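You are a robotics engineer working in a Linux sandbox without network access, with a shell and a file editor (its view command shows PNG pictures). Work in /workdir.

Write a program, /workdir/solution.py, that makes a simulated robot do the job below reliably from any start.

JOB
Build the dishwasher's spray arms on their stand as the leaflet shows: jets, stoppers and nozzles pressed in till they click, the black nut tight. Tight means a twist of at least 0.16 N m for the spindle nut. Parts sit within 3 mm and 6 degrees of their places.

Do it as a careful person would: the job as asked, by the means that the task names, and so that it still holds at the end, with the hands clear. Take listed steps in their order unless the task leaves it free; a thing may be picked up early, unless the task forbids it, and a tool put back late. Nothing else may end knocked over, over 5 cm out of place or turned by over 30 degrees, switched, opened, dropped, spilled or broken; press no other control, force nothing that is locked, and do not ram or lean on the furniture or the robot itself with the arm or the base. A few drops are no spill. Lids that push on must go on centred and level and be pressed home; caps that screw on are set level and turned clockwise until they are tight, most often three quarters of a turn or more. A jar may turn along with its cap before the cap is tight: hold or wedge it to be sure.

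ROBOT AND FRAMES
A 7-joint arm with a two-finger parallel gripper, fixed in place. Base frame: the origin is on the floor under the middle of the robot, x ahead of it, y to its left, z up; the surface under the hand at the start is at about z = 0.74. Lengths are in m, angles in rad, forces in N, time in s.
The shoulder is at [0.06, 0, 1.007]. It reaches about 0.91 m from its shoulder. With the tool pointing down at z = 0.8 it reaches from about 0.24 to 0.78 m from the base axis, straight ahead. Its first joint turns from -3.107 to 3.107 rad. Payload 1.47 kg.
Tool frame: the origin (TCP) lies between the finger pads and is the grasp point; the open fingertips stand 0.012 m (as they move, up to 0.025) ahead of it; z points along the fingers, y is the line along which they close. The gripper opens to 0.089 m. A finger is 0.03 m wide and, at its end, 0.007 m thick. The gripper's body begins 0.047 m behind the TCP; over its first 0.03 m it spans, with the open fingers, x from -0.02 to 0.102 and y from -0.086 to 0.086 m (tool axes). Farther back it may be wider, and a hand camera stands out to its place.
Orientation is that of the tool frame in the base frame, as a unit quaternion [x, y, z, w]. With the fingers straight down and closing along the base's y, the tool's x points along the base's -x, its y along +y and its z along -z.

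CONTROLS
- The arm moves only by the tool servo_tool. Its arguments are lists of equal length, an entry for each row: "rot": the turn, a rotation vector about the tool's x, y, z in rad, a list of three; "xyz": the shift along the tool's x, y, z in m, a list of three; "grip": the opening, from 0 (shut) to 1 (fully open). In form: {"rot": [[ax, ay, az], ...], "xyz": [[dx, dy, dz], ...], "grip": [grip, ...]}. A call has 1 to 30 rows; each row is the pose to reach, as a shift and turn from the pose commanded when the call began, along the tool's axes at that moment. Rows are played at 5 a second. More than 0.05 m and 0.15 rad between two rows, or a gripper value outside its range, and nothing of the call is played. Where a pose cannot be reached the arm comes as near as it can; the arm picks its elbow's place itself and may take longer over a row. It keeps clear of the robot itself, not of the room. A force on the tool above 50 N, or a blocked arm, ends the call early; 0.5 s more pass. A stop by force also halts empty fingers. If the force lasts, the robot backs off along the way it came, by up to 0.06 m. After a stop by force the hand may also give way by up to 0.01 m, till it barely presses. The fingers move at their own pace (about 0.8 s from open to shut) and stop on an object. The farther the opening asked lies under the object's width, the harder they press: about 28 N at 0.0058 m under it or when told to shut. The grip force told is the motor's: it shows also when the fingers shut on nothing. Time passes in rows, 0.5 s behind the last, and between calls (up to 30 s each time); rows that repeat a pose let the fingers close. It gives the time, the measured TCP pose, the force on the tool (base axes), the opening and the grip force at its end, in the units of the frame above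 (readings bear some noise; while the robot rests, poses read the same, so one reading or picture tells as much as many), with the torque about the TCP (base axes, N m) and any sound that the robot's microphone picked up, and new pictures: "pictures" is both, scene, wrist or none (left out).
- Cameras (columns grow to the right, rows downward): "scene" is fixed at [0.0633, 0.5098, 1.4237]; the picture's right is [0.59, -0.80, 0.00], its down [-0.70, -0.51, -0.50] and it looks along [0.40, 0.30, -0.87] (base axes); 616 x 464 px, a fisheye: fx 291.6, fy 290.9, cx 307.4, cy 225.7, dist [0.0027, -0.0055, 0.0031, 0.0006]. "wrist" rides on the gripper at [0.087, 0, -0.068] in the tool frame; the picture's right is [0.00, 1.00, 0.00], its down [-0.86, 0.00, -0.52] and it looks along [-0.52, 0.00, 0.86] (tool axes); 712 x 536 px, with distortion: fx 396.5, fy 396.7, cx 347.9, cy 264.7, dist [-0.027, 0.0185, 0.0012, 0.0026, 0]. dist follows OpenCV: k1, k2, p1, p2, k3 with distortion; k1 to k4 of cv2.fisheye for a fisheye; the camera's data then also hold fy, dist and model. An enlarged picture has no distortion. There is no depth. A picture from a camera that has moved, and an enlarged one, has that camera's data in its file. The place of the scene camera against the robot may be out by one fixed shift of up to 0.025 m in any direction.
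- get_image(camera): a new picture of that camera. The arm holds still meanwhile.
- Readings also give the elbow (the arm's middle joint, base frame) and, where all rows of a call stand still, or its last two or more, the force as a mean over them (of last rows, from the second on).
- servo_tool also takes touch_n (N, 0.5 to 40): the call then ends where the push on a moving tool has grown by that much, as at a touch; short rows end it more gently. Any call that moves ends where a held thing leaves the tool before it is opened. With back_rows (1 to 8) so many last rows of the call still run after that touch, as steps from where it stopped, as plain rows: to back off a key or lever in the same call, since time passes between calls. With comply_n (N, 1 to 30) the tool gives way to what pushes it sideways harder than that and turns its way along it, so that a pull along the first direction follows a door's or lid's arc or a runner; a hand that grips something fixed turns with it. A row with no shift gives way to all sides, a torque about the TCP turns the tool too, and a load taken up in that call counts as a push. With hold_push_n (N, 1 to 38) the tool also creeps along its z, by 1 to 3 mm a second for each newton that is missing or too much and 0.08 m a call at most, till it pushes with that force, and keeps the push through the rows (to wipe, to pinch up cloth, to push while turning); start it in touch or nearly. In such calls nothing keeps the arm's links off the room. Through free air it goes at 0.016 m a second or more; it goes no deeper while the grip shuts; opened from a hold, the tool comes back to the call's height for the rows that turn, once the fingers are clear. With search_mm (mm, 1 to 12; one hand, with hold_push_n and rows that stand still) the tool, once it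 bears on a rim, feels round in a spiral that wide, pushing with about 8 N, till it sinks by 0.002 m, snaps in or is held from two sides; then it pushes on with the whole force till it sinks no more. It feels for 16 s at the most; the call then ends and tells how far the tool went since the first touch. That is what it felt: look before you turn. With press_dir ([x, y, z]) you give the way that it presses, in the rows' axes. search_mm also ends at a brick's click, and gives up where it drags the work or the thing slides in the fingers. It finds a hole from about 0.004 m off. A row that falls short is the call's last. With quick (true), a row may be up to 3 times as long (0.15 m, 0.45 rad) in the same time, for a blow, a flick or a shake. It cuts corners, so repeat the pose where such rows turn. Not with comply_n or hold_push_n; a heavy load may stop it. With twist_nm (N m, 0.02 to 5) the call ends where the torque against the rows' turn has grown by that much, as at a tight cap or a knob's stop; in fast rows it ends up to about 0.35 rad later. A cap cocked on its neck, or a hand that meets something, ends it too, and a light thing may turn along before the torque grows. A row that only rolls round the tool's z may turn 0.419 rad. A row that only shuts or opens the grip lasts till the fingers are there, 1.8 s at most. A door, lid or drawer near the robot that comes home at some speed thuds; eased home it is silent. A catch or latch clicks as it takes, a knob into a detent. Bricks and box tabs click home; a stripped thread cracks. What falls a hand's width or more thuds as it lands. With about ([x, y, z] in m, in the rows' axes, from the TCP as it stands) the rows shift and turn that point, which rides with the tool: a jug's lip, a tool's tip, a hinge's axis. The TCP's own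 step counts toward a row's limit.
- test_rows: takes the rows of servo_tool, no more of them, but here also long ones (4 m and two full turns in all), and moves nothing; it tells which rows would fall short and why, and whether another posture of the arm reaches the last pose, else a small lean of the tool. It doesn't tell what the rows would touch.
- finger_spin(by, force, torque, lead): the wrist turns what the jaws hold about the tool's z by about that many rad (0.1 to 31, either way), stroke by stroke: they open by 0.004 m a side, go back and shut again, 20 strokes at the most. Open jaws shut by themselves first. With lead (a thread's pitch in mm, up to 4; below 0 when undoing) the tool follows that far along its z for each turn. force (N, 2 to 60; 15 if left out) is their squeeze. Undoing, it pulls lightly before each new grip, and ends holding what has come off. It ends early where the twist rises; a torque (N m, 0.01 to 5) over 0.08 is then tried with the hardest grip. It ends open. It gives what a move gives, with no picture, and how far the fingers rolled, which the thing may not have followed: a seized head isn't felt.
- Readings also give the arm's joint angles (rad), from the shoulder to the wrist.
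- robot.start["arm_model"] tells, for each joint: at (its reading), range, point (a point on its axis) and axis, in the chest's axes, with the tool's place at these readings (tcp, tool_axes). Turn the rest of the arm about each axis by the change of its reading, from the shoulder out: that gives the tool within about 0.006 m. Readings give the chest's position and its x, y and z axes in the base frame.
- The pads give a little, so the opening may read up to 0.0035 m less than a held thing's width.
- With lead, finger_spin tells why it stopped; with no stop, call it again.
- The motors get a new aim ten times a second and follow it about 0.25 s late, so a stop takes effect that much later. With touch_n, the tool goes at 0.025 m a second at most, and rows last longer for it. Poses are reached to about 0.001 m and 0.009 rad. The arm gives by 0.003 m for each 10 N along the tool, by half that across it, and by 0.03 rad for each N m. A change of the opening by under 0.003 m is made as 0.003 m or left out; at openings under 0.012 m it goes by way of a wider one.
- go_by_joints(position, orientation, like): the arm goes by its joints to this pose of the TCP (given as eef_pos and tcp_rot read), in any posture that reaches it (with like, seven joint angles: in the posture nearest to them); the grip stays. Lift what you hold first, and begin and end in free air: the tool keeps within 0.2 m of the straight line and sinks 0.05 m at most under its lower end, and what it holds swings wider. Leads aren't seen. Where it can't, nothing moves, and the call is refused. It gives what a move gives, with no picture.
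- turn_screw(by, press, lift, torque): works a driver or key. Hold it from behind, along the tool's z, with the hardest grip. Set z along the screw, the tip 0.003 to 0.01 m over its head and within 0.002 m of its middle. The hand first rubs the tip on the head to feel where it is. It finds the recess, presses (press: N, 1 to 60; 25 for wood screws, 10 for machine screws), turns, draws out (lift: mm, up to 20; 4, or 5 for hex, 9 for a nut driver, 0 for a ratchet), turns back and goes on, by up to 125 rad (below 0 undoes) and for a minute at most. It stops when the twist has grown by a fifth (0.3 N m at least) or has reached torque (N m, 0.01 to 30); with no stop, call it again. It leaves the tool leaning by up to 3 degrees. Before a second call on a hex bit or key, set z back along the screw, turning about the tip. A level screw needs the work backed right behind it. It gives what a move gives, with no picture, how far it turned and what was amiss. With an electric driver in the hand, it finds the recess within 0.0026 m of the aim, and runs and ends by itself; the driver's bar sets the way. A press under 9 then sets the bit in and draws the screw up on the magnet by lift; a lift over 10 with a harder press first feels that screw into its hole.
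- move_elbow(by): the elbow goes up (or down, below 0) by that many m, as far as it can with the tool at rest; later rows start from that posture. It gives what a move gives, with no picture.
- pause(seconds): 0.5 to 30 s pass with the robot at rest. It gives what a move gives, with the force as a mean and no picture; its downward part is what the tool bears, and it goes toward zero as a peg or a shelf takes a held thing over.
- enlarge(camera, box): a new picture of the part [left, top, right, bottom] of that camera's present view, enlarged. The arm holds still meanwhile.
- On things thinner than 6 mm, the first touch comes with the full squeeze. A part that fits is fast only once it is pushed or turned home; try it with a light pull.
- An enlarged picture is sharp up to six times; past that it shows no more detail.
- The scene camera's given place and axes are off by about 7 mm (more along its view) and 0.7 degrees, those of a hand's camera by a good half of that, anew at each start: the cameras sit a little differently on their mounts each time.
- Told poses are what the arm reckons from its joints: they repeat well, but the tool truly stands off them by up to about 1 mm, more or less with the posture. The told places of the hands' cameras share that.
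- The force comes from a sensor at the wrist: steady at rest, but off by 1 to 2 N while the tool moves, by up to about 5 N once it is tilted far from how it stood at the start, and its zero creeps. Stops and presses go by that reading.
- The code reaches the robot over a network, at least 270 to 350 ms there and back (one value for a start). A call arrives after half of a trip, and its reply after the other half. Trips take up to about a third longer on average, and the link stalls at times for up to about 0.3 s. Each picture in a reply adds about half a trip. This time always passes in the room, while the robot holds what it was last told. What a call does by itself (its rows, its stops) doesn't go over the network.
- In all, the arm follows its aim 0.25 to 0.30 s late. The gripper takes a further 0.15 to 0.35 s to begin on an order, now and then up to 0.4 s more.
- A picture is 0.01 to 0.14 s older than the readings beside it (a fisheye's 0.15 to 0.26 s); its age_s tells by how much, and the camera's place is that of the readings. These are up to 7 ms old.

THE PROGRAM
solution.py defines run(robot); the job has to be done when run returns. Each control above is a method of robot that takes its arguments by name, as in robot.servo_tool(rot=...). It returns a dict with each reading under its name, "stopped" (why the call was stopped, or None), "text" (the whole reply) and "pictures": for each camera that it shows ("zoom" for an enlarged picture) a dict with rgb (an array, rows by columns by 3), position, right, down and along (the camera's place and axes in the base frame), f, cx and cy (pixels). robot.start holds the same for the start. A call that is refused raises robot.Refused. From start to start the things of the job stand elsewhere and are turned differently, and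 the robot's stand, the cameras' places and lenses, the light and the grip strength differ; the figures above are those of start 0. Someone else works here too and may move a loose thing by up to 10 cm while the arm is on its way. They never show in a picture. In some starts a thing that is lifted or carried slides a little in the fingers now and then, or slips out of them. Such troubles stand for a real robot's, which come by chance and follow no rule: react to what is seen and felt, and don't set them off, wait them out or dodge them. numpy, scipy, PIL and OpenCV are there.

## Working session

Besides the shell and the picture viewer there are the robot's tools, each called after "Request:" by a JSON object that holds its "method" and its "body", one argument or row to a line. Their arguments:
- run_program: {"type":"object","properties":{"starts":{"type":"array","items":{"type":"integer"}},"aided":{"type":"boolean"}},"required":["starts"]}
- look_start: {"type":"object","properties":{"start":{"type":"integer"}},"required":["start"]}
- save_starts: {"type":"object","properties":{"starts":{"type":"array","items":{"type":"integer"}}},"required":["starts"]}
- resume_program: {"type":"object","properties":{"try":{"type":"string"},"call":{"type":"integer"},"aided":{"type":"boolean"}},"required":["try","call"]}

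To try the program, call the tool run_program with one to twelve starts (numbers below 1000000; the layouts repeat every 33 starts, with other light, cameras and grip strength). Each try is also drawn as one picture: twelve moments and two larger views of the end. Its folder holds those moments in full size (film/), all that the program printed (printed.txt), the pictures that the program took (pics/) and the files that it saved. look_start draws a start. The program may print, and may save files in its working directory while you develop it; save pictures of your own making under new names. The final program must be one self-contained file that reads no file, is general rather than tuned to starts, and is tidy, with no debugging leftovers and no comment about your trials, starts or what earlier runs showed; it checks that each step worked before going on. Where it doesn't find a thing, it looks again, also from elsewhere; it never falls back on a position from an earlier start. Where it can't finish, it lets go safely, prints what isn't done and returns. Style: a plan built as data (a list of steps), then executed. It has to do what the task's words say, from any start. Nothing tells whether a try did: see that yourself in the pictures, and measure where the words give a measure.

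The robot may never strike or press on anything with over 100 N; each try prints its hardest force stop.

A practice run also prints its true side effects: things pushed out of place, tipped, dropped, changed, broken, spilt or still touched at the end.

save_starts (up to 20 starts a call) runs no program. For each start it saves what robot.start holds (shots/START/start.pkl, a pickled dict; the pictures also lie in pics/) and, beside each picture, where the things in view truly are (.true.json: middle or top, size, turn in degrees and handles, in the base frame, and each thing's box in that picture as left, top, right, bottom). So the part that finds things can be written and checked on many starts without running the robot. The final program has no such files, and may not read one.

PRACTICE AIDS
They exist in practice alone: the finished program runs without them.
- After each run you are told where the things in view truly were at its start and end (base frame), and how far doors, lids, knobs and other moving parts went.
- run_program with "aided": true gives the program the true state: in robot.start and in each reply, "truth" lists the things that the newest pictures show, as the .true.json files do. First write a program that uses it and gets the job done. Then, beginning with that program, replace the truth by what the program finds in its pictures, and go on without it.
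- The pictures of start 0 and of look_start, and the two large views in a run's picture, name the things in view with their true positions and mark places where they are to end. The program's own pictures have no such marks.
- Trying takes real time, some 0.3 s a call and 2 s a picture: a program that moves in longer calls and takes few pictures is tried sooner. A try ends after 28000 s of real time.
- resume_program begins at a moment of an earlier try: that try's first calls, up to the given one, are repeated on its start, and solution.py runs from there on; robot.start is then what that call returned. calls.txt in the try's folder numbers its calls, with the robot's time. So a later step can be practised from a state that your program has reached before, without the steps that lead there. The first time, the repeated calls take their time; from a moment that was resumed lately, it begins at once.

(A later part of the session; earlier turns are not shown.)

```bash
cd /workdir; wc -l src/*.py; ls dev; cat src/a_base.py
```

```text
   164 src/a_base.py
   332 src/b_view.py
   256 src/c_find.py
   224 src/d_bench.py
   182 src/e_arm.py
   244 src/f_grips.py
   147 src/g_hand.py
   570 src/h_job.py
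  2119 total
S.py
ba0.py
bench.pkl
c1.py
c2.py
c3.py
c4.py
c5.py
c6.py
c7.py
c8.py
cal0.npy
cam0.py
circ0.py
d1.py
data.py
e1.py
e10.py
e11.py
e12.py
e13.py
e2.py
e3.py
e4.py
e4h.py
e5.py
e6.py
e7.py
e8.py
e9.py
fcal.pkl
fcal.py
fcal2.py
fcal3.py
kin.py
lib0.py
log.py
mk.py
mont.py
o1.py
p1.py
p2.py
p3.py
p4.py
p5.py
p6.py
rv.py
s1.py
slabs.pkl
sm.py
st.py
sub.py
t1.py
t2.py
t3.py
t4.py
t5.py
v1.py
v2.py
v3.py
x0.py
x1.py
x2.py
x3.py
x4.py
"""Builds the dishwasher's spray arms on their stand, in the order of the leaflet.

The job is a list of steps (see `make_plan`).  Each step finds its part with the hand's camera,
fits it and checks the result; a step that goes wrong is tried again from a fresh look.
Lengths are in metres.  Places are in the base frame, but with heights counted from the table.
"""
from dataclasses import dataclass, field, replace
from functools import lru_cache
from itertools import groupby, islice, product

import cv2
import numpy as np
from scipy.ndimage import map_coordinates
from scipy.optimize import least_squares, minimize
from scipy.spatial.transform import Rotation

# ---------------------------------------------------------------------------------------------
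# The parts and their places
# ---------------------------------------------------------------------------------------------


@dataclass(frozen=True)
class Round:
    """A turned part.  Pegs have a stem under the head; the others go over the spindle."""
    name: str
    colour: str
    radius: float
    length: float
    face: float                 # radius of the top face
    stem: float = 0.0           # radius of the stem
    stem_length: float = 0.0
    bore: float = 0.0
    grip_lean: float = 0.0      # how far the fingers lean off square to the part's axis


@dataclass(frozen=True)
class Slab:
    """A flat thing with a rectangular outline."""
    name: str
    length: float
    width: float
    height: float
    hub: float = 0.0
    mouth: float = 0.0          # radius of the holes' chamfers
    holes: tuple = ()           # distances from the middle
    face: float = 0.00665       # radius of the bore's rim
    tipping: float = 0.0        # how far an arm tips on the spindle under a light push


JET = Round("jet", "blue", 0.0085, 0.024, 0.0066, 0.0045, 0.008, grip_lean=0.14)
STOPPER = replace(JET, name="stopper", colour="red")
NOZZLE = Round("nozzle", "brass", 0.007, 0.023, 0.00508, 0.0035, 0.009, grip_lean=0.055)
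RING = Round("bearing ring", "white", 0.016, 0.009, 0.01555, bore=0.0065)
SPACER = Round("spacer", "orange", 0.013, 0.026, 0.0125, bore=0.0065)
NUT = Round("spindle nut", "black", 0.0165, 0.019, 0.0141)
SMALL_KINDS = (JET, STOPPER, NOZZLE, SPACER, RING, NUT)

PLATE = Slab("stand", 0.38, 0.07, 0.008)
WASH_ARM = Slab("wash arm", 0.37, 0.036, 0.018, 0.024, 0.00655, (0.05, 0.09, 0.13, 0.17))
RINSE_ARM = Slab("rinse arm", 0.28, 0.02, 0.016, 0.017, 0.00505, (0.062, 0.122), tipping=0.07)
JET_BOARD = Slab("jet board", 0.194, 0.094, 0.014)
NOZZLE_BOARD = Slab("nozzle board", 0.094, 0.094, 0.014)
LEAFLET = Slab("leaflet", 0.42, 0.08, 0.27)

TABLE_HEIGHT = 0.74
BOSS_RADIUS, BOSS_TOP = 0.021, 0.030
SPINDLE_TOP = 0.122
WASH_SEAT, SPACER_SEAT, RINSE_SEAT, RING_SEAT, NUT_SEAT = 0.039, 0.057, 0.083, 0.099, 0.108
NUT_TRAVEL, NUT_TORQUE = 0.0086, 0.16

FULL_OPENING = 0.089
PAD_HALF_WIDTH, PAD_CORNER = 0.015, 0.005

UP = np.array([0.0, 0.0, 1.0])


@dataclass(eq=False)
class Thing:
    """A part with its middle and its axis (a peg's points from the stem to the head)."""
    kind: object
    centre: np.ndarray
    axis: np.ndarray
    seen_from: float = 1.0

    @property
    def lying(self):
        return abs(self.axis[2]) < 0.7

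    @property
    def across(self):
        return unit(np.cross(UP, self.axis))


class Mishap(Exception):
    """Something didn't go as meant; the step may be tried again."""


def thickness(kind):
    """A part's size along its bore or stem."""
    return kind.height if isinstance(kind, Slab) else kind.length


def top_rims(kind):
    """The radii of the circles that show on a part's top."""
    return (kind.face, kind.bore + 0.0015) if kind in (RING, SPACER) else (kind.face,)


def fingertip(opening):
    """How far the fingertips stand ahead of the TCP."""
    return np.interp(opening, [0, 0.014, 0.026, 0.036, 0.05, 0.089],
                     [0.0248, 0.0256, 0.0256, 0.0251, 0.0235, 0.0129])


def unit(v):
    return np.asarray(v, float) / np.linalg.norm(v)


def turn(rotvec):
    return cv2.Rodrigues(np.asarray(rotvec, float))[0]


def rotvec(matrix):
    return Rotation.from_matrix(matrix).as_rotvec()


def level(angle):
    return np.array([np.cos(angle), np.sin(angle), 0.0])


def bearing(v):
    return np.arctan2(v[1], v[0])


def wrap(angle):
    return (angle + np.pi) % (2 * np.pi) - np.pi


def apart(a, b):
    """The level distance between two places."""
    return np.hypot(a[0] - b[0], a[1] - b[1])


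def at_height(place, height):
    return np.array([place[0], place[1], height])


def tool_axes(heading, lean=0.0, roll=0.0):
    """Fingers down with the camera toward `heading`, swung that way by `lean` and aside by `roll`."""
    return turn(heading * UP) @ turn([roll, 0, 0]) @ turn([0, -lean, 0]) @ np.diag([1.0, -1.0, -1.0])


def circle(axis, count=24):
    """Unit vectors all round an axis."""
    u = unit(np.cross(axis, np.eye(3)[np.argmin(np.abs(axis))]))
    angles = np.arange(count)[:, None] * 2 * np.pi / count
    return np.cos(angles) * u + np.sin(angles) * np.cross(axis, u)


def grid(*axes):
    return np.stack(np.meshgrid(*axes, indexing="ij"), -1).reshape(-1, len(axes))


def span(low, high, step):
    return np.linspace(low, high, int(np.ceil((high - low) / step - 1e-9)) + 1)
```

```bash
cd /workdir; cat src/e_arm.py src/g_hand.py
```

```text
# ---------------------------------------------------------------------------------------------
# The arm: its shape, its postures and its ways
# ---------------------------------------------------------------------------------------------


def box_points(x, y, z, step):
    points = grid(span(*x, step), span(*y, step), span(*z, step))
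    low, high = points.min(0), points.max(0)
    return points[((points == low) | (points == high))[:, [0, 2]].any(1)]


def mirrored(points):
    return np.r_[points, points * [1, -1, 1]]


@lru_cache(maxsize=None)
def finger_points(opening):
    """Points on the fingers, in the tool's frame."""
    tip, y, half = fingertip(opening), opening / 2, PAD_HALF_WIDTH + 0.001
    arc = span(0, np.pi / 2, 0.4)
    edge = np.r_[grid(span(0, half - PAD_CORNER, 0.003), [tip]),
                 np.c_[half - PAD_CORNER * (1 - np.sin(arc)), tip - PAD_CORNER * (1 - np.cos(arc))],
                 grid([half], span(tip - 0.045, tip - PAD_CORNER, 0.005))]
    edge = np.r_[edge, edge * [-1, 1]]
    plates = [np.insert(edge, 1, y + depth, axis=1) for depth in (0.0, 0.0037, 0.0073)]
    rib = box_points((-0.009, 0.009), (y + 0.011, y + 0.0145), (tip - 0.045, tip - 0.012), 0.006)
    joint = box_points((-0.018, 0.018), (y, y + 0.018), (tip - 0.06, tip - 0.042), 0.009)
    return mirrored(np.concatenate(plates + [rib, joint]))


@lru_cache(maxsize=None)
def body_points(opening):
    """Points on the rest of the hand and on its camera, in the tool's frame."""
    tip, y = fingertip(opening), opening / 2
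    links = np.r_[box_points((-0.012, 0.012), (y, y + 0.03), (tip - 0.075, tip - 0.056), 0.012),
                  box_points((-0.008, 0.008), (0.05, 0.058 + 0.32 * opening), (-0.1, tip - 0.068), 0.012)]
    return np.r_[mirrored(links),
                 box_points((-0.021, 0.027), (-0.053, 0.053), (-0.077, -0.046), 0.012),
                 box_points((-0.027, 0.027), (-0.053, 0.053), (-0.15, -0.077), 0.012),
                 box_points((-0.057, -0.033), (-0.03, 0.03), (-0.135, -0.087), 0.012),
                 box_points((0.075, 0.112), (-0.016, 0.016), (-0.1, -0.058), 0.016),
                 box_points((-0.05, 0.05), (-0.04, 0.04), (-0.25, -0.15), 0.025)]


def hand_points(opening):
    opening = round(opening, 3)
    return np.r_[finger_points(opening)[::5], body_points(opening)]


class Arm:
    """The arm's kinematics, from the model that the robot tells."""

    def __init__(self, start):
        model, chest = start["arm_model"], np.array(start["chest axes"]).T
        origin = np.array(start["chest position"]) - TABLE_HEIGHT * UP
        self.zero, self.limits = np.array(model["at"]), np.array(model["range"])
        self.points = np.array(model["point"]) @ chest.T + origin
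        self.axes = np.array([unit(chest @ axis) for axis in model["axis"]])
        self.cross = np.array([np.cross(np.eye(3), axis) for axis in self.axes])
        self.cross2 = self.cross @ self.cross
        self.tcp = chest @ model["tcp"] + origin
        self.tool = Rotation.from_matrix(chest @ np.array(model["tool_axes"]).T).as_matrix()
        self.shoulder = self.points[0]
        scene = start["pictures"].get("scene")
        self.scene_camera = np.array(scene["position"] if scene else 9 * UP) - TABLE_HEIGHT * UP

    def pose(self, q):
        """The TCP, the tool's axes, and each joint's place and axis."""
        change = (q - self.zero)[:, None, None]
        turns = np.eye(3) + np.sin(change) * self.cross + (1 - np.cos(change)) * self.cross2
        axes, shift = np.eye(3), np.zeros(3)
        joints, spins = np.empty((7, 3)), np.empty((7, 3))
        for i in range(7):
            joints[i], spins[i] = axes @ self.points[i] + shift, axes @ self.axes[i]
            axes = axes @ turns[i]
            shift = joints[i] - axes @ self.points[i]
        return axes @ self.tcp + shift, axes @ self.tool, joints, spins

    def solve(self, place, axes, seed, margin=0.1):
        """Joint angles for a pose, reached from the seed with the elbow kept as it is, or None."""
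        q = np.array(seed, float)
        for count in range(50):
            tcp, tool, joints, spins = self.pose(q)
            error = np.append(place - tcp, 0.3 * cv2.Rodrigues(axes @ tool.T)[0])
            (a, b, c), (x, y, z) = spins.T, (tcp - joints).T
            jacobian = np.array([b * z - c * y, c * x - a * z, a * y - b * x, 0.3 * a, 0.3 * b, 0.3 * c])
            inverse = jacobian.T @ np.linalg.inv(jacobian @ jacobian.T + 1e-4 * np.eye(6))
            pull = (seed[2] - q[2]) * np.eye(7)[2] * (count < 35)
            step = pull + inverse @ (error - jacobian @ pull)
            size = np.abs(step).max()
            q = np.clip(q + step * min(1.0, 0.4 / max(size, 1e-9)),
                        self.limits[:, 0] + margin, self.limits[:, 1] - margin)
            if size < 2e-3:
                break
        return q if np.linalg.norm(error) < 1e-3 else None

    def postures(self, place, axes):
        """The postures in which the arm reaches a pose with some reach to spare."""
        wrist = place - 0.247 * axes[:, 2] - self.shoulder
        if np.linalg.norm(wrist) > 0.72:
            return
        azimuth = bearing(wrist)
        roll = wrap(azimuth - bearing(np.cross(UP, axes[:, 1])))
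        if axes[2, 2] < -0.55:
            seeds = [(azimuth, 0, 0, 1.7, 0, 1.2, roll), (azimuth, 0, 0, 2.5, 0, 0.2, roll),
                     (azimuth, -0.4, 0, 2.7, 0, -0.3, roll)]
        else:
            side = np.sign(roll)
            seeds = [(azimuth - 0.8 * side * swivel, 0.5, side * swivel, 2.3, -side * 1.7, 1.2, side * 2.6)
                     for swivel in (0.0, 0.6)]
        found = []
        for seed in seeds:
            q = self.solve(place, axes, seed)
            if q is None or any(np.abs(q - other).max() < 0.3 for other in found):
                continue
            found.append(q)
            if self.follows(q, place + 0.012 * level(azimuth), axes) is not None:
                yield q

    def follows(self, q, place, axes):
        """The posture at a pose nearby, if the arm gets there without much ado."""
        near = self.solve(place, axes, q, 0.05)
        return near if near is not None and np.abs(near - q).max() < 0.5 else None

    def links_clear(self, q, obstacles):
        tcp, tool, joints, _ = self.pose(q)
        flange = tcp - 0.247 * tool[:, 2]
        line = np.r_[np.linspace(joints[3], joints[5], 8), np.linspace(joints[5], flange, 3)]
        hand = np.linspace(flange, tcp, 4)
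        return (obstacles.clears(line, 0.07) and self.off_own_body(hand, joints)
                and np.linalg.norm(np.r_[line, hand] - self.scene_camera, axis=1).min() > 0.14)

    def off_own_body(self, points, joints):
        body = np.r_[np.linspace(self.shoulder - 0.3 * UP, self.shoulder, 5),
                     np.linspace(self.shoulder, joints[3], 5)]
        return np.linalg.norm(points[:, None] - body, axis=2).min() > 0.14

    def clear(self, q, points, obstacles, margin):
        tcp, tool = self.pose(q)[:2]
        return obstacles.clears(tcp + points @ tool.T, margin) and self.links_clear(q, obstacles)

    def ways(self, start, goal, points, obstacles):
        """Lists of postures that lead to the goal, clear of the obstacles."""
        margin = next((m for m in (0.03, 0.02, 0.012, 0.006) if
                       all(self.clear(q, points, obstacles, m + 0.002) for q in (start, goal))), 0.003)

        def free(a, b):
            count = 2 + int(np.abs(b - a).max() / 0.03)
            shares = np.random.default_rng(0).permutation(np.linspace(0, 1, count)[1:-1])
            return all(self.clear(a + share * (b - a), points, obstacles, margin) for share in shares)

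        def raised(q, lift):
            tcp, tool = self.pose(q)[:2]
            return self.solve(tcp + lift * UP, tool, q, 0.03)

        def routes():
            yield []
            for lift in (0.05, 0.1, 0.18):
                ends = [raised(start, lift), raised(goal, lift)]
                middle = raised((start + goal) / 2, lift)
                yield from ([middle], ends[:1], ends[1:], ends, [ends[0], middle, ends[1]])
            chance = np.random.default_rng(1)
            for _ in range(150):
                middle = (start + goal) / 2 + chance.normal(0, [0.3, 0.3, 0.1, 0.4, 0.5, 0.5, 0.5])
                middle = np.clip(middle, self.limits[:, 0] + 0.1, self.limits[:, 1] - 0.1)
                yield [middle] if chance.random() < 0.5 else [raised(start, 0.08), middle, raised(goal, 0.08)]

        for route in routes():
            way = [start, *route, goal]
            if all(q is not None for q in route) and all(free(a, b) for a, b in zip(way, way[1:])):
                yield [q for a, b in zip(way, way[1:]) for q in self.legs(a, b)]

    def legs(self, a, b):
        """A move by the joints, cut into legs on which the tool keeps near a straight line."""
        track = np.array([self.pose(a + share * (b - a))[0] for share in np.linspace(0, 1, 7)])
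        bulge = np.linalg.norm(track - np.linspace(track[0], track[-1], 7), axis=1).max()
        sag = min(track[0, 2], track[-1, 2]) - track[:, 2].min()
        if bulge < 0.1 and sag < 0.025 and np.abs(b - a).max() < 1.7:
            return [b]
        return self.legs(a, (a + b) / 2) + self.legs((a + b) / 2, b)


# ---------------------------------------------------------------------------------------------
# Moving and looking
# ---------------------------------------------------------------------------------------------

GIVE = 0.0003                   # how far the arm gives for each newton


@dataclass
class Held:
    """A part in the fingers.  Its middle, axis and surface are in the tool's frame."""
    part: Thing                 # as it lay
    grip: Grip
    centre: np.ndarray
    axis: np.ndarray
    points: np.ndarray

    @property
    def half(self):
        """From the middle to the top."""
        return self.axis * thickness(self.part.kind) / 2

    @property
    def foot(self):
        return self.centre - self.half

    @property
    def upright_lean(self):
        """The lean of the tool at which the part stands upright."""
        return np.arctan2(self.axis[0], -self.axis[2])


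class Hand:
    """The robot's controls, in terms of places and of the tool's axes."""

    def __init__(self, robot, arm):
        self.robot, self.arm, self.optics = robot, arm, Optics()
        self.lens = robot.start["pictures"]["wrist"]
        self.asked, self.held, self.clicks = FULL_OPENING, None, 0
        self.read(robot.start)
        self.aim, self.aim_axes = self.place, self.axes
        self.rest_force = self.force

    @property
    def origin(self):
        return self.optics.table_height * UP

    @property
    def push(self):
        """The force on the tool, less the one that it had in free air."""
        return self.force - self.rest_force

    def read(self, reply):
        self.place = np.array(reply["eef_pos"]) - self.origin
        self.axes = Rotation.from_quat(reply["tcp_rot"]).as_matrix()
        self.joints, self.opening = np.array(reply["joint angles"]), reply["opening"]
        self.force, self.torque = np.array(reply["wrist_force"]), np.array(reply["torque"])
        self.stopped = reply.get("stopped") or ""
        self.clicks += any(sound in str(reply.get("heard", "")) for sound in ("snap", "click"))

    def take_note(self, reply, may_stop=False):
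        """Reads a move's reply.  Returns whether the move ended early, as it may."""
        self.read(reply)
        if self.stopped:
            self.aim, self.aim_axes = self.place - GIVE * self.push * UP, self.axes
        if self.held is not None and (self.opening < 0.004 or "left the tool" in self.stopped):
            self.held = None
            raise Mishap("the part slipped out of the fingers")
        if self.stopped and (not may_stop or "limit" in self.stopped):
            raise Mishap(self.stopped)
        return bool(self.stopped)

    def move(self, place=None, axes=None, opening=None, step=0.03, rest=0, sway=0.0, **feeling):
        """A straight move, which may end in a small level circle of radius `sway`.

        Returns whether what `feeling` asks for ended it early.
        """
        place = self.aim if place is None else place
        axes = self.aim_axes if axes is None else axes
        self.asked = self.asked if opening is None else min(opening, FULL_OPENING)
        shift, spin = self.aim_axes.T @ (place - self.aim), rotvec(self.aim_axes.T @ axes)
        count = np.ceil(max(np.linalg.norm(shift) / step, np.linalg.norm(spin) / 0.14, 1))
        after = np.r_[sway * circle(UP, 7)[:7 * bool(sway)] @ self.aim_axes, np.zeros((rest, 3))]
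        shares = np.linspace(0, 1, int(min(count, 30 - len(after))) + 1)[1:, None]
        shifts, spins = np.r_[shares * shift, shift + after], np.r_[shares * spin, spin + 0 * after]
        reply = self.robot.servo_tool(rot=spins.tolist(), xyz=shifts.tolist(),
                                      grip=[self.asked / FULL_OPENING] * len(shifts), **feeling)
        self.aim, self.aim_axes = np.array(place), axes
        return self.take_note(reply, bool(feeling))

    def shift(self, by, **options):
        return self.move(self.aim + by, **options)

    def open_to(self, opening):
        self.held = None
        if abs(opening - self.asked) > 0.001:
            self.move(opening=opening)

    def tare(self):
        self.move(rest=2)
        self.rest_force = self.force

    def spin(self, **options):
        """Turns what is in the jaws stroke by stroke.  Returns whether the twist ended it."""
        self.held = None
        self.take_note(self.robot.finger_spin(**options), True)
        self.aim, self.aim_axes, self.asked = self.place, self.axes, self.opening
        return bool(self.stopped)

    def go(self, posture, obstacles):
        """Goes to a posture by the joints, round the obstacles.  Returns whether there was a way."""
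        points = hand_points(self.opening)
        if self.held is not None:
            points = np.r_[points, self.held.points]
        for skipped in range(4):
            way = next(islice(self.arm.ways(self.joints, posture, points, obstacles), skipped, None), None)
            if way is None:
                break
            if all(self.go_by_joints(q) for q in way):
                return True
        return False

    def go_by_joints(self, posture):
        place, axes = self.arm.pose(posture)[:2]
        try:
            reply = self.robot.go_by_joints(position=(place + self.origin).tolist(), like=posture.tolist(),
                                            orientation=Rotation.from_matrix(axes).as_quat().tolist())
        except self.robot.Refused:
            return False
        self.aim, self.aim_axes = place, axes
        self.take_note(reply)
        self.rest_force = self.force
        return True

    def picture(self):
        return View(self.robot.get_image(camera="wrist")["pictures"]["wrist"], self.optics, self.opening)

    def zoom(self, point, half):
        """An enlarged picture that reaches about `half` round a point."""
        ray = CAMERA_AXES.T @ (self.axes.T @ (point - self.place) - CAMERA_PLACE)
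        size = np.array(self.lens["rgb"].shape[1::-1])
        reach = np.minimum(self.lens["f"] * half / ray[2] * size / size[1], size / 2)
        middle = self.lens["f"] * ray[:2] / ray[2] + [self.lens["cx"], self.lens["cy"]]
        middle = np.clip(middle, reach, size - reach)
        box = [int(edge) for edge in (*(middle - reach), *(middle + reach))]
        return View(self.robot.enlarge(camera="wrist", box=box)["pictures"]["zoom"], self.optics, self.opening)
```

```bash
cd /workdir; sed -n 1,300p src/h_job.py
```

```text
# ---------------------------------------------------------------------------------------------
# Fetching parts
# ---------------------------------------------------------------------------------------------

SURVEY_HEIGHT, LOOK_HEIGHT = 0.42, 0.26
SURVEY = ((-0.25, -0.12), (-0.33, 0.08), (0.0, 0.08), (0.33, 0.08), (0.25, -0.12))
WIDER_SURVEY = ((0.55, -0.15), (0.6, 0.1), (0.35, 0.3), (0.15, 0.0), (0.0, -0.2), (-0.15, 0.0),
                (-0.35, 0.3), (-0.6, 0.1), (-0.55, -0.15))


class Fetcher:
    """Finds the parts, and takes them up in a grip from which they can be fitted."""

    def __init__(self, robot):
        self.arm = Arm(robot.start)
        self.hand, self.bench = Hand(robot, self.arm), Bench(self.arm.shoulder)
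        self.planner = Planner(self.arm, self.bench)
        self.tried = []             # the places where a part has been gone for

    def travel(self, reaches, what):
        """Goes to the first of the poses that there is a way to."""
        for reach in islice(reaches, 5):
            if self.hand.go(reach.posture, self.bench.obstacles()):
                return reach
        raise Mishap(f"there is no way to {what}")

    def look(self, target, height):
        self.travel(self.planner.viewpoints(target, height), "a point of view")
        self.hand.open_to(FULL_OPENING)
        return self.hand.picture()

    def look_round(self, spots):
        """Views of spots that are given along and across the stand."""
        stand, views = self.bench.stand, []
        for along, across in spots:
            try:
                views.append(self.look(stand.centre + along * stand.axis + across * stand.across, SURVEY_HEIGHT))
            except Mishap:
                self.hand.shift(0.02 * UP)
        return views

    def find_stand(self):
        hand, shoulder, views = self.hand, self.arm.shoulder, []
        heading = self.planner.outward(hand.place)
        for swing in (0.0, 0.55, -0.55, 1.1, -1.1, -1.65):
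            views.append(self.look(shoulder + 0.47 * level(heading + np.copysign(1, heading) * swing), 0.46))
            hand.optics.table_tint = table_tint(views)
            stand, score = Chart(views, shoulder, 0.9).locate(PLATE)
            if score > 0.7:
                break
        else:
            raise Mishap("the stand isn't to be seen")
        if stand.across @ (stand.centre - shoulder) < 0:
            stand.axis = -stand.axis
        self.bench.stand = stand
        views += self.look_round(SURVEY)
        hand.optics.table_tint, hand.optics.mount = table_tint(views), find_mount(views)
        self.bench.read_survey(views)
        self.measure_stand()

    def measure_stand(self):
        """The plate's direction and, from several sides, the place of the spindle."""
        hand, bench, sightings = self.hand, self.bench, []
        view = self.look(bench.stand.centre, 0.3)
        near, _ = Chart([view], bench.stand.centre, 0.25, cell=0.002).refine(bench.stand)
        stand = measure_stand(view, near)
        top = at_height(stand.centre, BOSS_TOP)
        for side in (0, 1, -1):
            if side:
                self.travel(self.planner.viewpoints(top, 0.3, side * np.array([1.5, 1.2, 0.9])), "a point of view")
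            view = hand.zoom(top, 0.04)
            boss = find_rim(view, top, BOSS_RADIUS, 0.01, 0.0004)
            if boss is None:
                raise Mishap("the stand's spindle isn't to be seen")
            sightings.append((view, boss))
        bench.stand = Thing(PLATE, at_height(square_mount(hand.optics, sightings), PLATE.height / 2), stand.axis)

    def see_rinse_arm(self):
        """Measures which way the rinse arm points; it turns freely on the spindle."""
        arm = self.bench.arm_on_stand(RINSE_ARM)
        axis = measure_rinse_arm(self.look(arm.centre, 0.38), arm)
        if axis is None:
            raise Mishap("the rinse arm isn't to be seen")
        self.bench.rinse_axis = axis
        return replace(arm, axis=axis)

    def survey(self, wanted=None):
        """Looks over the whole table, and farther round if a wanted kind of part doesn't show."""
        if RINSE_ARM in dict(STACK[:self.bench.stacked]):
            self.see_rinse_arm()
        views = self.look_round(SURVEY)
        self.bench.read_survey(views)
        if wanted is not None and not self.bench.loose(wanted):
            self.bench.read_survey(views + self.look_round(WIDER_SURVEY))

    def find(self, kind):
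        """The loose part of a kind that is easiest to take."""
        if not self.bench.loose(kind):
            self.survey(kind)
        parts = self.bench.loose(kind)
        if not parts:
            raise Mishap(f"no {kind.name} is to be seen")
        return self.choose(parts, lambda part: not self.planner.has_grip(part, ready=True))

    def choose(self, parts, is_hard):
        """Of the parts least often gone for, an easy one near the stand."""
        part = min(parts, key=lambda part: (sum(apart(part.centre, place) < 0.012 for place in self.tried),
                                            is_hard(part), apart(part.centre, self.bench.stand.centre)))
        self.tried.append(part.centre)
        return part

    def review(self, part):
        """The part and its neighbours as they lie now, from above."""
        bench = self.bench
        view = self.look(part.centre, 0.36 if isinstance(part.kind, Slab) else LOOK_HEIGHT)
        if bench.slab_moved(view):
            raise Mishap("things have been moved")
        bench.note_parts(view, 0.22)
        if isinstance(part.kind, Slab):
            bench.slabs[part.kind] = Chart([view], part.centre, 0.25, cell=0.002).refine(part)[0]
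        now = min(bench.loose(part.kind), key=lambda other: apart(other.centre, part.centre), default=None)
        if now is None or apart(now.centre, part.centre) > 0.12:
            raise Mishap(f"the {part.kind.name} isn't where it was")
        if isinstance(now.kind, Round):
            self.refit(now, None)
        return now

    def refit(self, part, axes):
        """Measures the part in an enlarged picture, if it shows; it may rest along any of the axes."""
        bench, kind = self.bench, part.kind
        view = self.hand.zoom(part.centre, 0.04)
        if isinstance(kind, Round):
            hidden = bench.lookalikes(kind)
            if share_shown(view, part, hidden) < 0.65:
                return
            fitted, score = fit_part(view, kind, part.centre, bench.support(part.centre), hidden, axes)
            if score < 0.55:
                raise Mishap(f"the {kind.name} isn't where it was")
            part.centre, part.axis, part.seen_from = fitted.centre, fitted.axis, fitted.seen_from
        if isinstance(kind, Slab) or not (kind.stem or part.lying):
            half = thickness(kind) / 2 * UP
            top = find_rim(view, part.centre + half, kind.face, 0.012 if isinstance(kind, Slab) else 0.004)
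            if top is not None:
                part.centre = top - half
            elif isinstance(kind, Slab):
                raise Mishap(f"the {kind.name} isn't where it was")

    def hover_over(self, part):
        """Brings the open fingers over the part.  Returns the grip that they are set for."""
        hand = self.hand
        for _ in range(3):
            first = next(self.planner.grips(part), None)
            if first is None:
                break
            hand.open_to(first.opening)
            came_by = self.travel(self.planner.grips(part), f"the {part.kind.name}")
            self.refit(part, [part.axis])
            for grip in islice(self.planner.grips(part), 12):
                if (grip.hold.ready >= came_by.hold.ready and np.abs(grip.posture - came_by.posture).max() < 0.3
                        and np.linalg.norm(rotvec(grip.axes.T @ came_by.axes)) < 0.3):
                    hand.move(grip.place + HOVER * UP, grip.axes, grip.opening)
                    return grip
        raise Mishap(f"the fingers find no room at the {part.kind.name}")

    def go_down(self, grip):
        """Lowers the open fingers, feeling to both sides for a way past what they touch."""
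        hand = self.hand
        for aside in (0.0, 0.0015, -0.0015, 0.003, -0.003):
            place = grip.place + aside * grip.axes[:, 1] * [1, 1, 0]
            if aside:
                hand.move(at_height(place, hand.aim[2]))
            if not hand.move(place, touch_n=4):
                return
            low_enough = hand.place[2] < place[2] + 0.0015
            hand.move(at_height(hand.aim, hand.place[2] + (0.001 if low_enough else 0.004)))
            if low_enough:
                return
        raise Mishap("the fingers met something")

    def pick_up(self, part):
        hand, kind = self.hand, part.kind
        grip = self.hover_over(part)
        self.go_down(grip)
        hand.move(opening=0.0)
        if hand.opening < 0.004 or (grip.hold.ready and not -0.004 < hand.opening - grip.hold.width < 0.003):
            hand.open_to(grip.opening)
            raise Mishap(f"the fingers missed the {kind.name}")
        place, in_plane = at_height(grip.place, hand.aim[2]), np.array([1, 0, 1])
        axis = UP if isinstance(kind, Slab) else part.axis
        hand.held = Held(part, grip, (part.centre - place) @ grip.axes * in_plane,
                         unit(axis @ grip.axes * in_plane + [1e-9, 0, 0]), (surface(part) - place) @ grip.axes)
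        self.bench.remove(part)
        hand.shift(HOVER * UP, step=0.015)

    def put_down(self):
        """Lays the held part on a free spot, where it is easy to take."""
        hand, held = self.hand, self.hand.held
        landing = self.travel(self.planner.landings(held.part, held.grip), "a free spot")
        hand.move(landing.place + 0.02 * UP)
        hand.move(landing.place - 0.001 * UP, touch_n=2.5)
        hand.move(at_height(hand.aim, hand.place[2] + 0.0005))
        hand.open_to(max(held.grip.opening, hand.opening + 0.008))
        self.bench.add(landing.outcome)
        hand.shift(HOVER * UP, step=0.015)
        return landing.outcome

    def make_room(self, part):
        """Puts away the nearest neighbour of a part that the fingers can't get at."""
        others = [other for other in self.bench.parts
                  if other is not part and apart(other.centre, part.centre) < 0.08]
        for other in sorted(others, key=lambda other: apart(other.centre, part.centre)):
            if self.planner.has_grip(other):
                self.pick_up(other)
                self.put_down()
                return

    def take(self, kind):
        part = self.find(kind)
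        for _ in range(4):
            part = self.review(part)
            if not self.planner.has_grip(part):
                self.make_room(part)
            self.pick_up(part)
            if self.hand.held.grip.hold.ready:
                return self.hand.held
            part = self.put_down()
        raise Mishap(f"the {kind.name} can't be gripped for fitting")

    def clear_stand(self):
        """Moves the parts that the spray arms would cover."""
        bench, planner = self.bench, self.planner
        bench.note_parts(self.look(bench.stand.centre, 0.3), 0.27)
        for _ in range(len(bench.parts)):
            covered = [part for part in bench.parts if apart(part.centre, bench.stand.centre) < 0.27
                       and not planner.has_grip(part, STACKED_BEFORE[part.kind], easy=True) and planner.has_grip(part)]
            if not covered:
                return
            self.pick_up(self.review(self.choose(covered, lambda part: not planner.has_grip(part, easy=True))))
            self.put_down()

    def recover(self):
        """Gets clear after a mishap, empties the fingers and looks at all anew."""
        hand = self.hand
        hand.shift(np.clip(0.17 - hand.place[2], 0.0, HOVER) * UP, step=0.015)
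        if hand.held is not None:
            self.put_down()
        if self.bench.chart is not None:
            self.survey()

    def let_go(self):
        """Sets a part that is still held down on whatever is under it."""
        hand = self.hand
        if hand.held is not None:
            hand.move(at_height(hand.aim, 0.02), touch_n=2.5)
            hand.open_to(hand.opening + 0.01)
            hand.shift(HOVER * UP, step=0.015)


# ---------------------------------------------------------------------------------------------
# Fitting parts
# ---------------------------------------------------------------------------------------------

FIRM_PUSH = 33                  # more newtons than any peg needs


class Builder(Fetcher):
    """Fits the parts to the stand."""

    def check_held(self, view=None):
        """Brings the held part's place in the fingers up to date."""
        hand, held = self.hand, self.hand.held
        top, kind = held.centre + held.half, held.part.kind
        view = view or hand.zoom(hand.place + hand.axes @ top, kind.face + 0.014)
        found = measure_held(view, top, held.axis, top_rims(kind))
        if found is None:
            raise Mishap(f"the {kind.name} doesn't sit right in the fingers")
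        slide, axis, ray = found[0] - top, found[1], unit(top - CAMERA_PLACE)
        aside = slide - (slide @ ray) * ray
        if np.arccos(min(axis @ held.axis, 1.0)) > 0.08:
            held.axis = unit(axis * [1, 0, 1])
        trust = 1.0 if np.linalg.norm(aside) > 0.0015 else 0.7 * isinstance(kind, Round)
        held.centre = top + aside + trust * (slide - aside) - held.half

    def lower(self, height, force=5):
        """Lowers the held part's foot to a height, giving way to the sides.  Returns how far above it it stops."""
        hand, held = self.hand, self.hand.held
        goal = height - (hand.aim_axes @ held.foot)[2]
        for _ in range(5):
            if not hand.move(at_height(hand.aim, goal - 0.002), step=0.004, touch_n=force):
                break
            if hand.place[2] < goal + 0.0015:
                break
            touched = hand.place[2]
            hand.shift(-0.002 * UP, rest=2)
            aside = hand.push * [1, 1, 0]
            if np.linalg.norm(aside) < 1.5 and hand.place[2] > touched - 0.001:
                break
            hand.shift(GIVE * hand.push)
```

```bash
cd /workdir; sed -n 300,570p src/h_job.py
```

```text
            hand.shift(GIVE * hand.push)
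        return hand.place[2] - goal

    def over_spindle(self, kind, seat):
        """Takes a part and holds it upright just over the spindle.  Returns the height to lower it to."""
        hand, bench = self.hand, self.bench
        held = self.take(kind)
        reach = self.travel(self.planner.spindle_poses(kind, held.foot, seat), "the spindle")
        self.check_held()
        axes = reach.axes @ turn([0, held.upright_lean, 0])
        foot = axes @ held.foot
        hand.move(at_height(bench.stand.centre, SPINDLE_TOP + 0.006) - foot, axes)
        hand.tare()
        return max(seat, self.planner.lowest_over_spindle(kind) + foot[2])

    def stack(self, index):
        """Puts a part of the stack over the spindle and lowers it to its seat."""
        hand, bench, (kind, seat) = self.hand, self.bench, STACK[index]
        if bench.stacked == index:
            height = self.over_spindle(kind, seat + (NUT_TRAVEL if kind is NUT else 0.0))
            if self.lower(height) > 0.0025:
                hand.move(at_height(hand.aim, hand.aim[2] + SPINDLE_TOP + 0.02 - height), step=0.01)
                raise Mishap(f"the {kind.name} doesn't go down the spindle")
            hand.move(at_height(hand.aim, hand.place[2]))
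            bench.stacked += 1
            hand.open_to(hand.opening + 0.012)
            hand.move(at_height(hand.aim, SPINDLE_TOP + 0.06), step=0.015)
        if index == 0:
            self.check_seated(kind, seat)

    def check_seated(self, kind, seat):
        """Looks whether a part that the fingers couldn't follow has slid down to its seat."""
        top = at_height(self.bench.stand.centre, seat + kind.length)
        for twist in (None, 1.0, -1.0, 0.0):
            if twist is not None:
                self.travel(self.planner.viewpoints(top + 0.05 * self.bench.stand.axis, 0.25, [twist]), "the spindle")
            rim = find_rim(self.hand.zoom(top, 0.03), top, kind.face, 0.002)
            if rim is not None and apart(rim, top) < 0.0025:
                return
        raise Mishap(f"the {kind.name} isn't on its seat")

    def feel_nut(self):
        """How far the nut stands over its seat, felt with the shut fingers."""
        hand, top = self.hand, at_height(self.bench.stand.centre, NUT_SEAT + NUT.length)
        reach = self.travel(self.planner.from_above(top, self.planner.headings(top)), "the nut")
        hand.move(reach.place + 0.02 * UP, opening=0.0, step=0.01)
        if not hand.move(reach.place - 0.003 * UP, step=0.004, touch_n=3):
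            raise Mishap("the nut isn't on the spindle")
        rise = hand.place[2] - reach.place[2]
        hand.move(reach.place + 0.02 * UP, reach.axes)
        return rise

    def tighten_nut(self):
        hand, rise = self.hand, self.feel_nut()
        hand.open_to(2 * NUT.radius + 0.012)
        hand.move(at_height(hand.aim, NUT_SEAT + rise + 0.005 + fingertip(2 * NUT.radius)), step=0.01)
        for _ in range(1 + int(rise / 0.0033)):
            if hand.spin(by=14, force=15, torque=0.25, lead=1.5):
                break
        hand.move(opening=0.0, rest=2)
        free = hand.torque[2]
        for _ in range(25):
            hand.move(axes=hand.aim_axes @ turn([0, 0, 0.012]), rest=2)
            tight = hand.torque[2] - free > NUT_TORQUE + 0.08
            if tight:
                break
        hand.open_to(0.05)
        hand.shift(HOVER * UP, step=0.015)
        if not tight or self.feel_nut() > 0.0025:
            raise Mishap("the nut isn't tight on its seat")

    def square_rinse_arm(self, tolerance):
        """Turns the rinse arm till it lies crosswise."""
        hand, bench = self.hand, self.bench
        for _ in range(7):
            arm = self.see_rinse_arm()
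            axis = arm.axis
            off = wrap(2 * (bearing(bench.stand.across) - bearing(axis))) / 2
            if abs(off) < tolerance:
                return
            ends = [at_height(arm.centre + side * np.mean(RINSE_ARM.holes) * axis, RINSE_SEAT + 0.004)
                    for side in (-1, 1)]
            reach = self.travel((reach for end in ends for reach in self.planner.from_above(
                end, [bearing(axis), bearing(-axis)], 0.04)), "the rinse arm")
            hand.open_to(0.04)
            hand.move(reach.place, step=0.015)
            hand.open_to(RINSE_ARM.width + 0.0015)
            for angle in np.linspace(0, np.clip(off, -0.45, 0.45), 4)[1:]:
                swing = turn(angle * UP)
                hand.move(arm.centre + swing @ (reach.place - arm.centre), swing @ reach.axes, step=0.003)
            bench.rinse_axis = swing @ axis
            hand.open_to(0.04)
            hand.shift(HOVER * UP, step=0.015)
        raise Mishap("the rinse arm doesn't stay crosswise")

    def aim_peg(self, reach, arm_kind, distance):
        """Brings the held peg over its hole.  Returns the hole's place."""
        hand, held = self.hand, self.hand.held
        hole = self.bench.hole(arm_kind, distance)
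        hole = find_rim(hand.zoom(hole, 0.03), hole, arm_kind.mouth, 0.012 if arm_kind.tipping else 0.004)
        if hole is not None:
            hand.move(hole + 0.015 * UP - reach.axes @ held.foot, reach.axes)
            view = hand.zoom(hole + 0.018 * UP, 0.022)
            hole = find_rim(view, hole, arm_kind.mouth, 0.003)
            self.check_held(view)
        if hole is None:
            raise Mishap("the hole isn't to be seen")
        if -held.foot[0] - PAD_HALF_WIDTH < held.part.kind.stem_length - 0.002:
            raise Mishap(f"the {held.part.kind.name} has slid too far into the fingers")
        return hole

    def bear_down(self, force):
        for _ in range(6):
            if self.hand.push[2] > force:
                return
            self.hand.shift(-0.001 * UP, rest=2)

    def press(self, floor, force, sway=0.0):
        """Pushes down till there is a click, easing whatever binds.  Returns whether there was one."""
        hand, clicks = self.hand, self.hand.clicks
        while hand.clicks == clicks:
            if hand.push[2] > force or hand.place[2] < floor:
                return False
            hand.shift(GIVE / 2 * hand.push * [1, 1, 0] - 0.002 * UP, rest=2, sway=sway)
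        return True

    def insert_peg(self, hole, upright, arm_kind):
        """Leads the held peg into the hole and presses it.  Returns whether it clicked.

        An arm that tips would swing away from a touch on the hole's edge, so there the peg is set
        down beside the hole, leaning as the arm will, and is slid in.
        """
        hand, outward = self.hand, level(bearing(hole - self.bench.stand.centre))
        sink = arm_kind.tipping * apart(hole, self.bench.stand.centre)
        axes = turn(arm_kind.tipping * np.cross(UP, outward)) @ upright
        mouth = hole - axes @ hand.held.foot - sink * UP
        hand.move(mouth - 0.006 * outward * bool(sink) + (sink + 0.004) * UP, axes)
        hand.tare()
        if sink:
            hand.move(at_height(hand.aim, mouth[2] - 0.001), step=0.003, rest=2)
            self.bear_down(2.5)
            hand.shift(0.01 * outward - 0.001 * UP, step=0.0015, rest=1)
            hand.move(at_height(mouth, hand.aim[2] - 0.001), step=0.002, rest=2)
        else:
            hand.move(mouth - 0.005 * UP, step=0.003, rest=2)
        floor, sway = mouth[2] - hand.held.part.kind.stem_length - 0.002 - sink / 2, 0.0007 * bool(sink)
        return self.press(floor, 11, sway) or (
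            hand.place[2] < mouth[2] - 0.002 - sink / 5 and self.press(floor, 19, sway))

    def peg_depth(self, hole, arm_kind):
        """Eases the push and measures how deep the held peg is in the hole."""
        hand = self.hand
        for _ in range(5):
            if hand.push[2] > 5:
                hand.shift(GIVE * (hand.push - 3 * UP), rest=2)
        self.check_held()
        sink = arm_kind.tipping * apart(hole, self.bench.stand.centre)
        return hole[2] - sink - (hand.place + hand.axes @ hand.held.foot)[2]

    def set_peg(self, peg, arm_kind, distance):
        """Takes a peg and puts it into its hole, as far as the grip on it allows."""
        hand, bench = self.hand, self.bench
        held = self.take(peg)
        reach = self.travel(self.planner.peg_poses(arm_kind, distance, held.foot, held.upright_lean, peg), "the hole")
        for _ in range(3):
            hole = self.aim_peg(reach, arm_kind, distance)
            upright = tool_axes(bearing(reach.axes[:, 2]), held.upright_lean)
            clicks = hand.clicks
            depth = peg.stem_length if self.insert_peg(hole, upright, arm_kind) else self.peg_depth(hole, arm_kind)
            if depth > 0.004:
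                break
            hand.move(at_height(hand.aim, reach.place[2] + 0.025), step=0.002)
            hand.move(reach.place + peg_approach(reach.axes), reach.axes)
        else:
            raise Mishap(f"the {peg.name} doesn't go into its hole")
        bench.pegs[arm_kind, distance] = hand.clicks > clicks
        hand.move(hole - depth * UP - upright @ held.foot, upright, step=0.002, rest=2)
        hand.shift(GIVE / 2 * hand.push)
        hand.open_to(2 * peg.radius + 0.006)
        hand.shift(0.03 * UP, step=0.01)
        hand.shift(peg_approach(reach.axes) - 0.01 * UP)

    def press_home(self, peg, arm_kind, distance):
        """Presses a peg that stands in its hole with the shut fingertips."""
        hand, bench = self.hand, self.bench
        top = bench.hole(arm_kind, distance) + (peg.length - peg.stem_length) * UP
        outward, sink = level(bearing(top - bench.stand.centre)), arm_kind.tipping * abs(distance)
        headings = bearing(outward) + np.pi / 2 * np.arange(4)
        reach = self.travel(self.planner.from_above(top, headings), f"the {peg.name}")
        axes = turn(arm_kind.tipping * np.cross(UP, outward)) @ reach.axes
        place = top + 0.03 * arm_kind.tipping * outward - fingertip(0.0) * axes[:, 2]
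        hand.move(place + 0.012 * UP, axes, opening=0.0, step=0.01)
        hand.tare()
        clicks = hand.clicks
        hand.move(place + (0.002 - sink) * UP, step=0.002, rest=2)
        self.press(place[2] - 1.5 * sink - 0.004, FIRM_PUSH)
        firm, rise = hand.push[2] > FIRM_PUSH, hand.place[2] + sink - place[2]
        hand.move(place + 0.005 * UP, step=0.002)
        hand.shift(HOVER * UP)
        if hand.clicks > clicks or (firm and rise < 0.002):
            bench.pegs[arm_kind, distance] = True
        else:
            if not firm:
                del bench.pegs[arm_kind, distance]
            raise Mishap(f"the {peg.name} doesn't click in")

    def fit_peg(self, peg, arm_kind, distance):
        for stage, due in ((self.set_peg, None), (self.press_home, False)):
            if self.bench.pegs.get((arm_kind, distance)) is due:
                if arm_kind is RINSE_ARM:
                    self.square_rinse_arm(0.1)
                stage(peg, arm_kind, distance)


# ---------------------------------------------------------------------------------------------
# The plan
# ---------------------------------------------------------------------------------------------


@dataclass(frozen=True)
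class Step:
    name: str
    action: object
    arguments: tuple = ()


def make_plan():
    def stacking(*indices):
        return [Step(f"put the {STACK[index][0].name} on the spindle", Builder.stack, (index,))
                for index in indices]

    def pegs(peg, arm, distances):
        return [Step(f"press a {peg.name} into the {arm.name} at {side * distance:+.3f} m",
                     Builder.fit_peg, (peg, arm, side * distance))
                for distance in distances for side in (-1, 1)]

    clearing = Step("clear the stand", Builder.clear_stand)
    return [Step("find the stand and the parts", Builder.find_stand),
            clearing, *stacking(0),
            clearing, *stacking(1),
            *pegs(JET, WASH_ARM, WASH_ARM.holes[:-1]),
            *pegs(STOPPER, WASH_ARM, WASH_ARM.holes[-1:]),
            *stacking(2),
            clearing, *stacking(3, 4, 5),
            Step("tighten the nut", Builder.tighten_nut),
            *pegs(NOZZLE, RINSE_ARM, RINSE_ARM.holes),
            Step("leave the rinse arm crosswise", Builder.square_rinse_arm, (0.035,))]


def attempt(builder, step, tries=5):
    """Does a step, trying again after a mishap.  Returns whether it is done."""
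    for count in range(tries + 1):
        try:
            if count:
                builder.recover()
            if count < tries:
                step.action(builder, *step.arguments)
                return True
        except (Mishap, builder.hand.robot.Refused) as mishap:
            print(f"{step.name}: {mishap}")
    return False


def run(robot):
    builder, plan = Builder(robot), make_plan()
    for index, step in enumerate(plan):
        if not attempt(builder, step):
            print("Not done:", "; ".join(left.name for left in plan[index:]))
            attempt(builder, Step("let go", Builder.let_go), tries=1)
            return
    print("The spray arms are built.")
```

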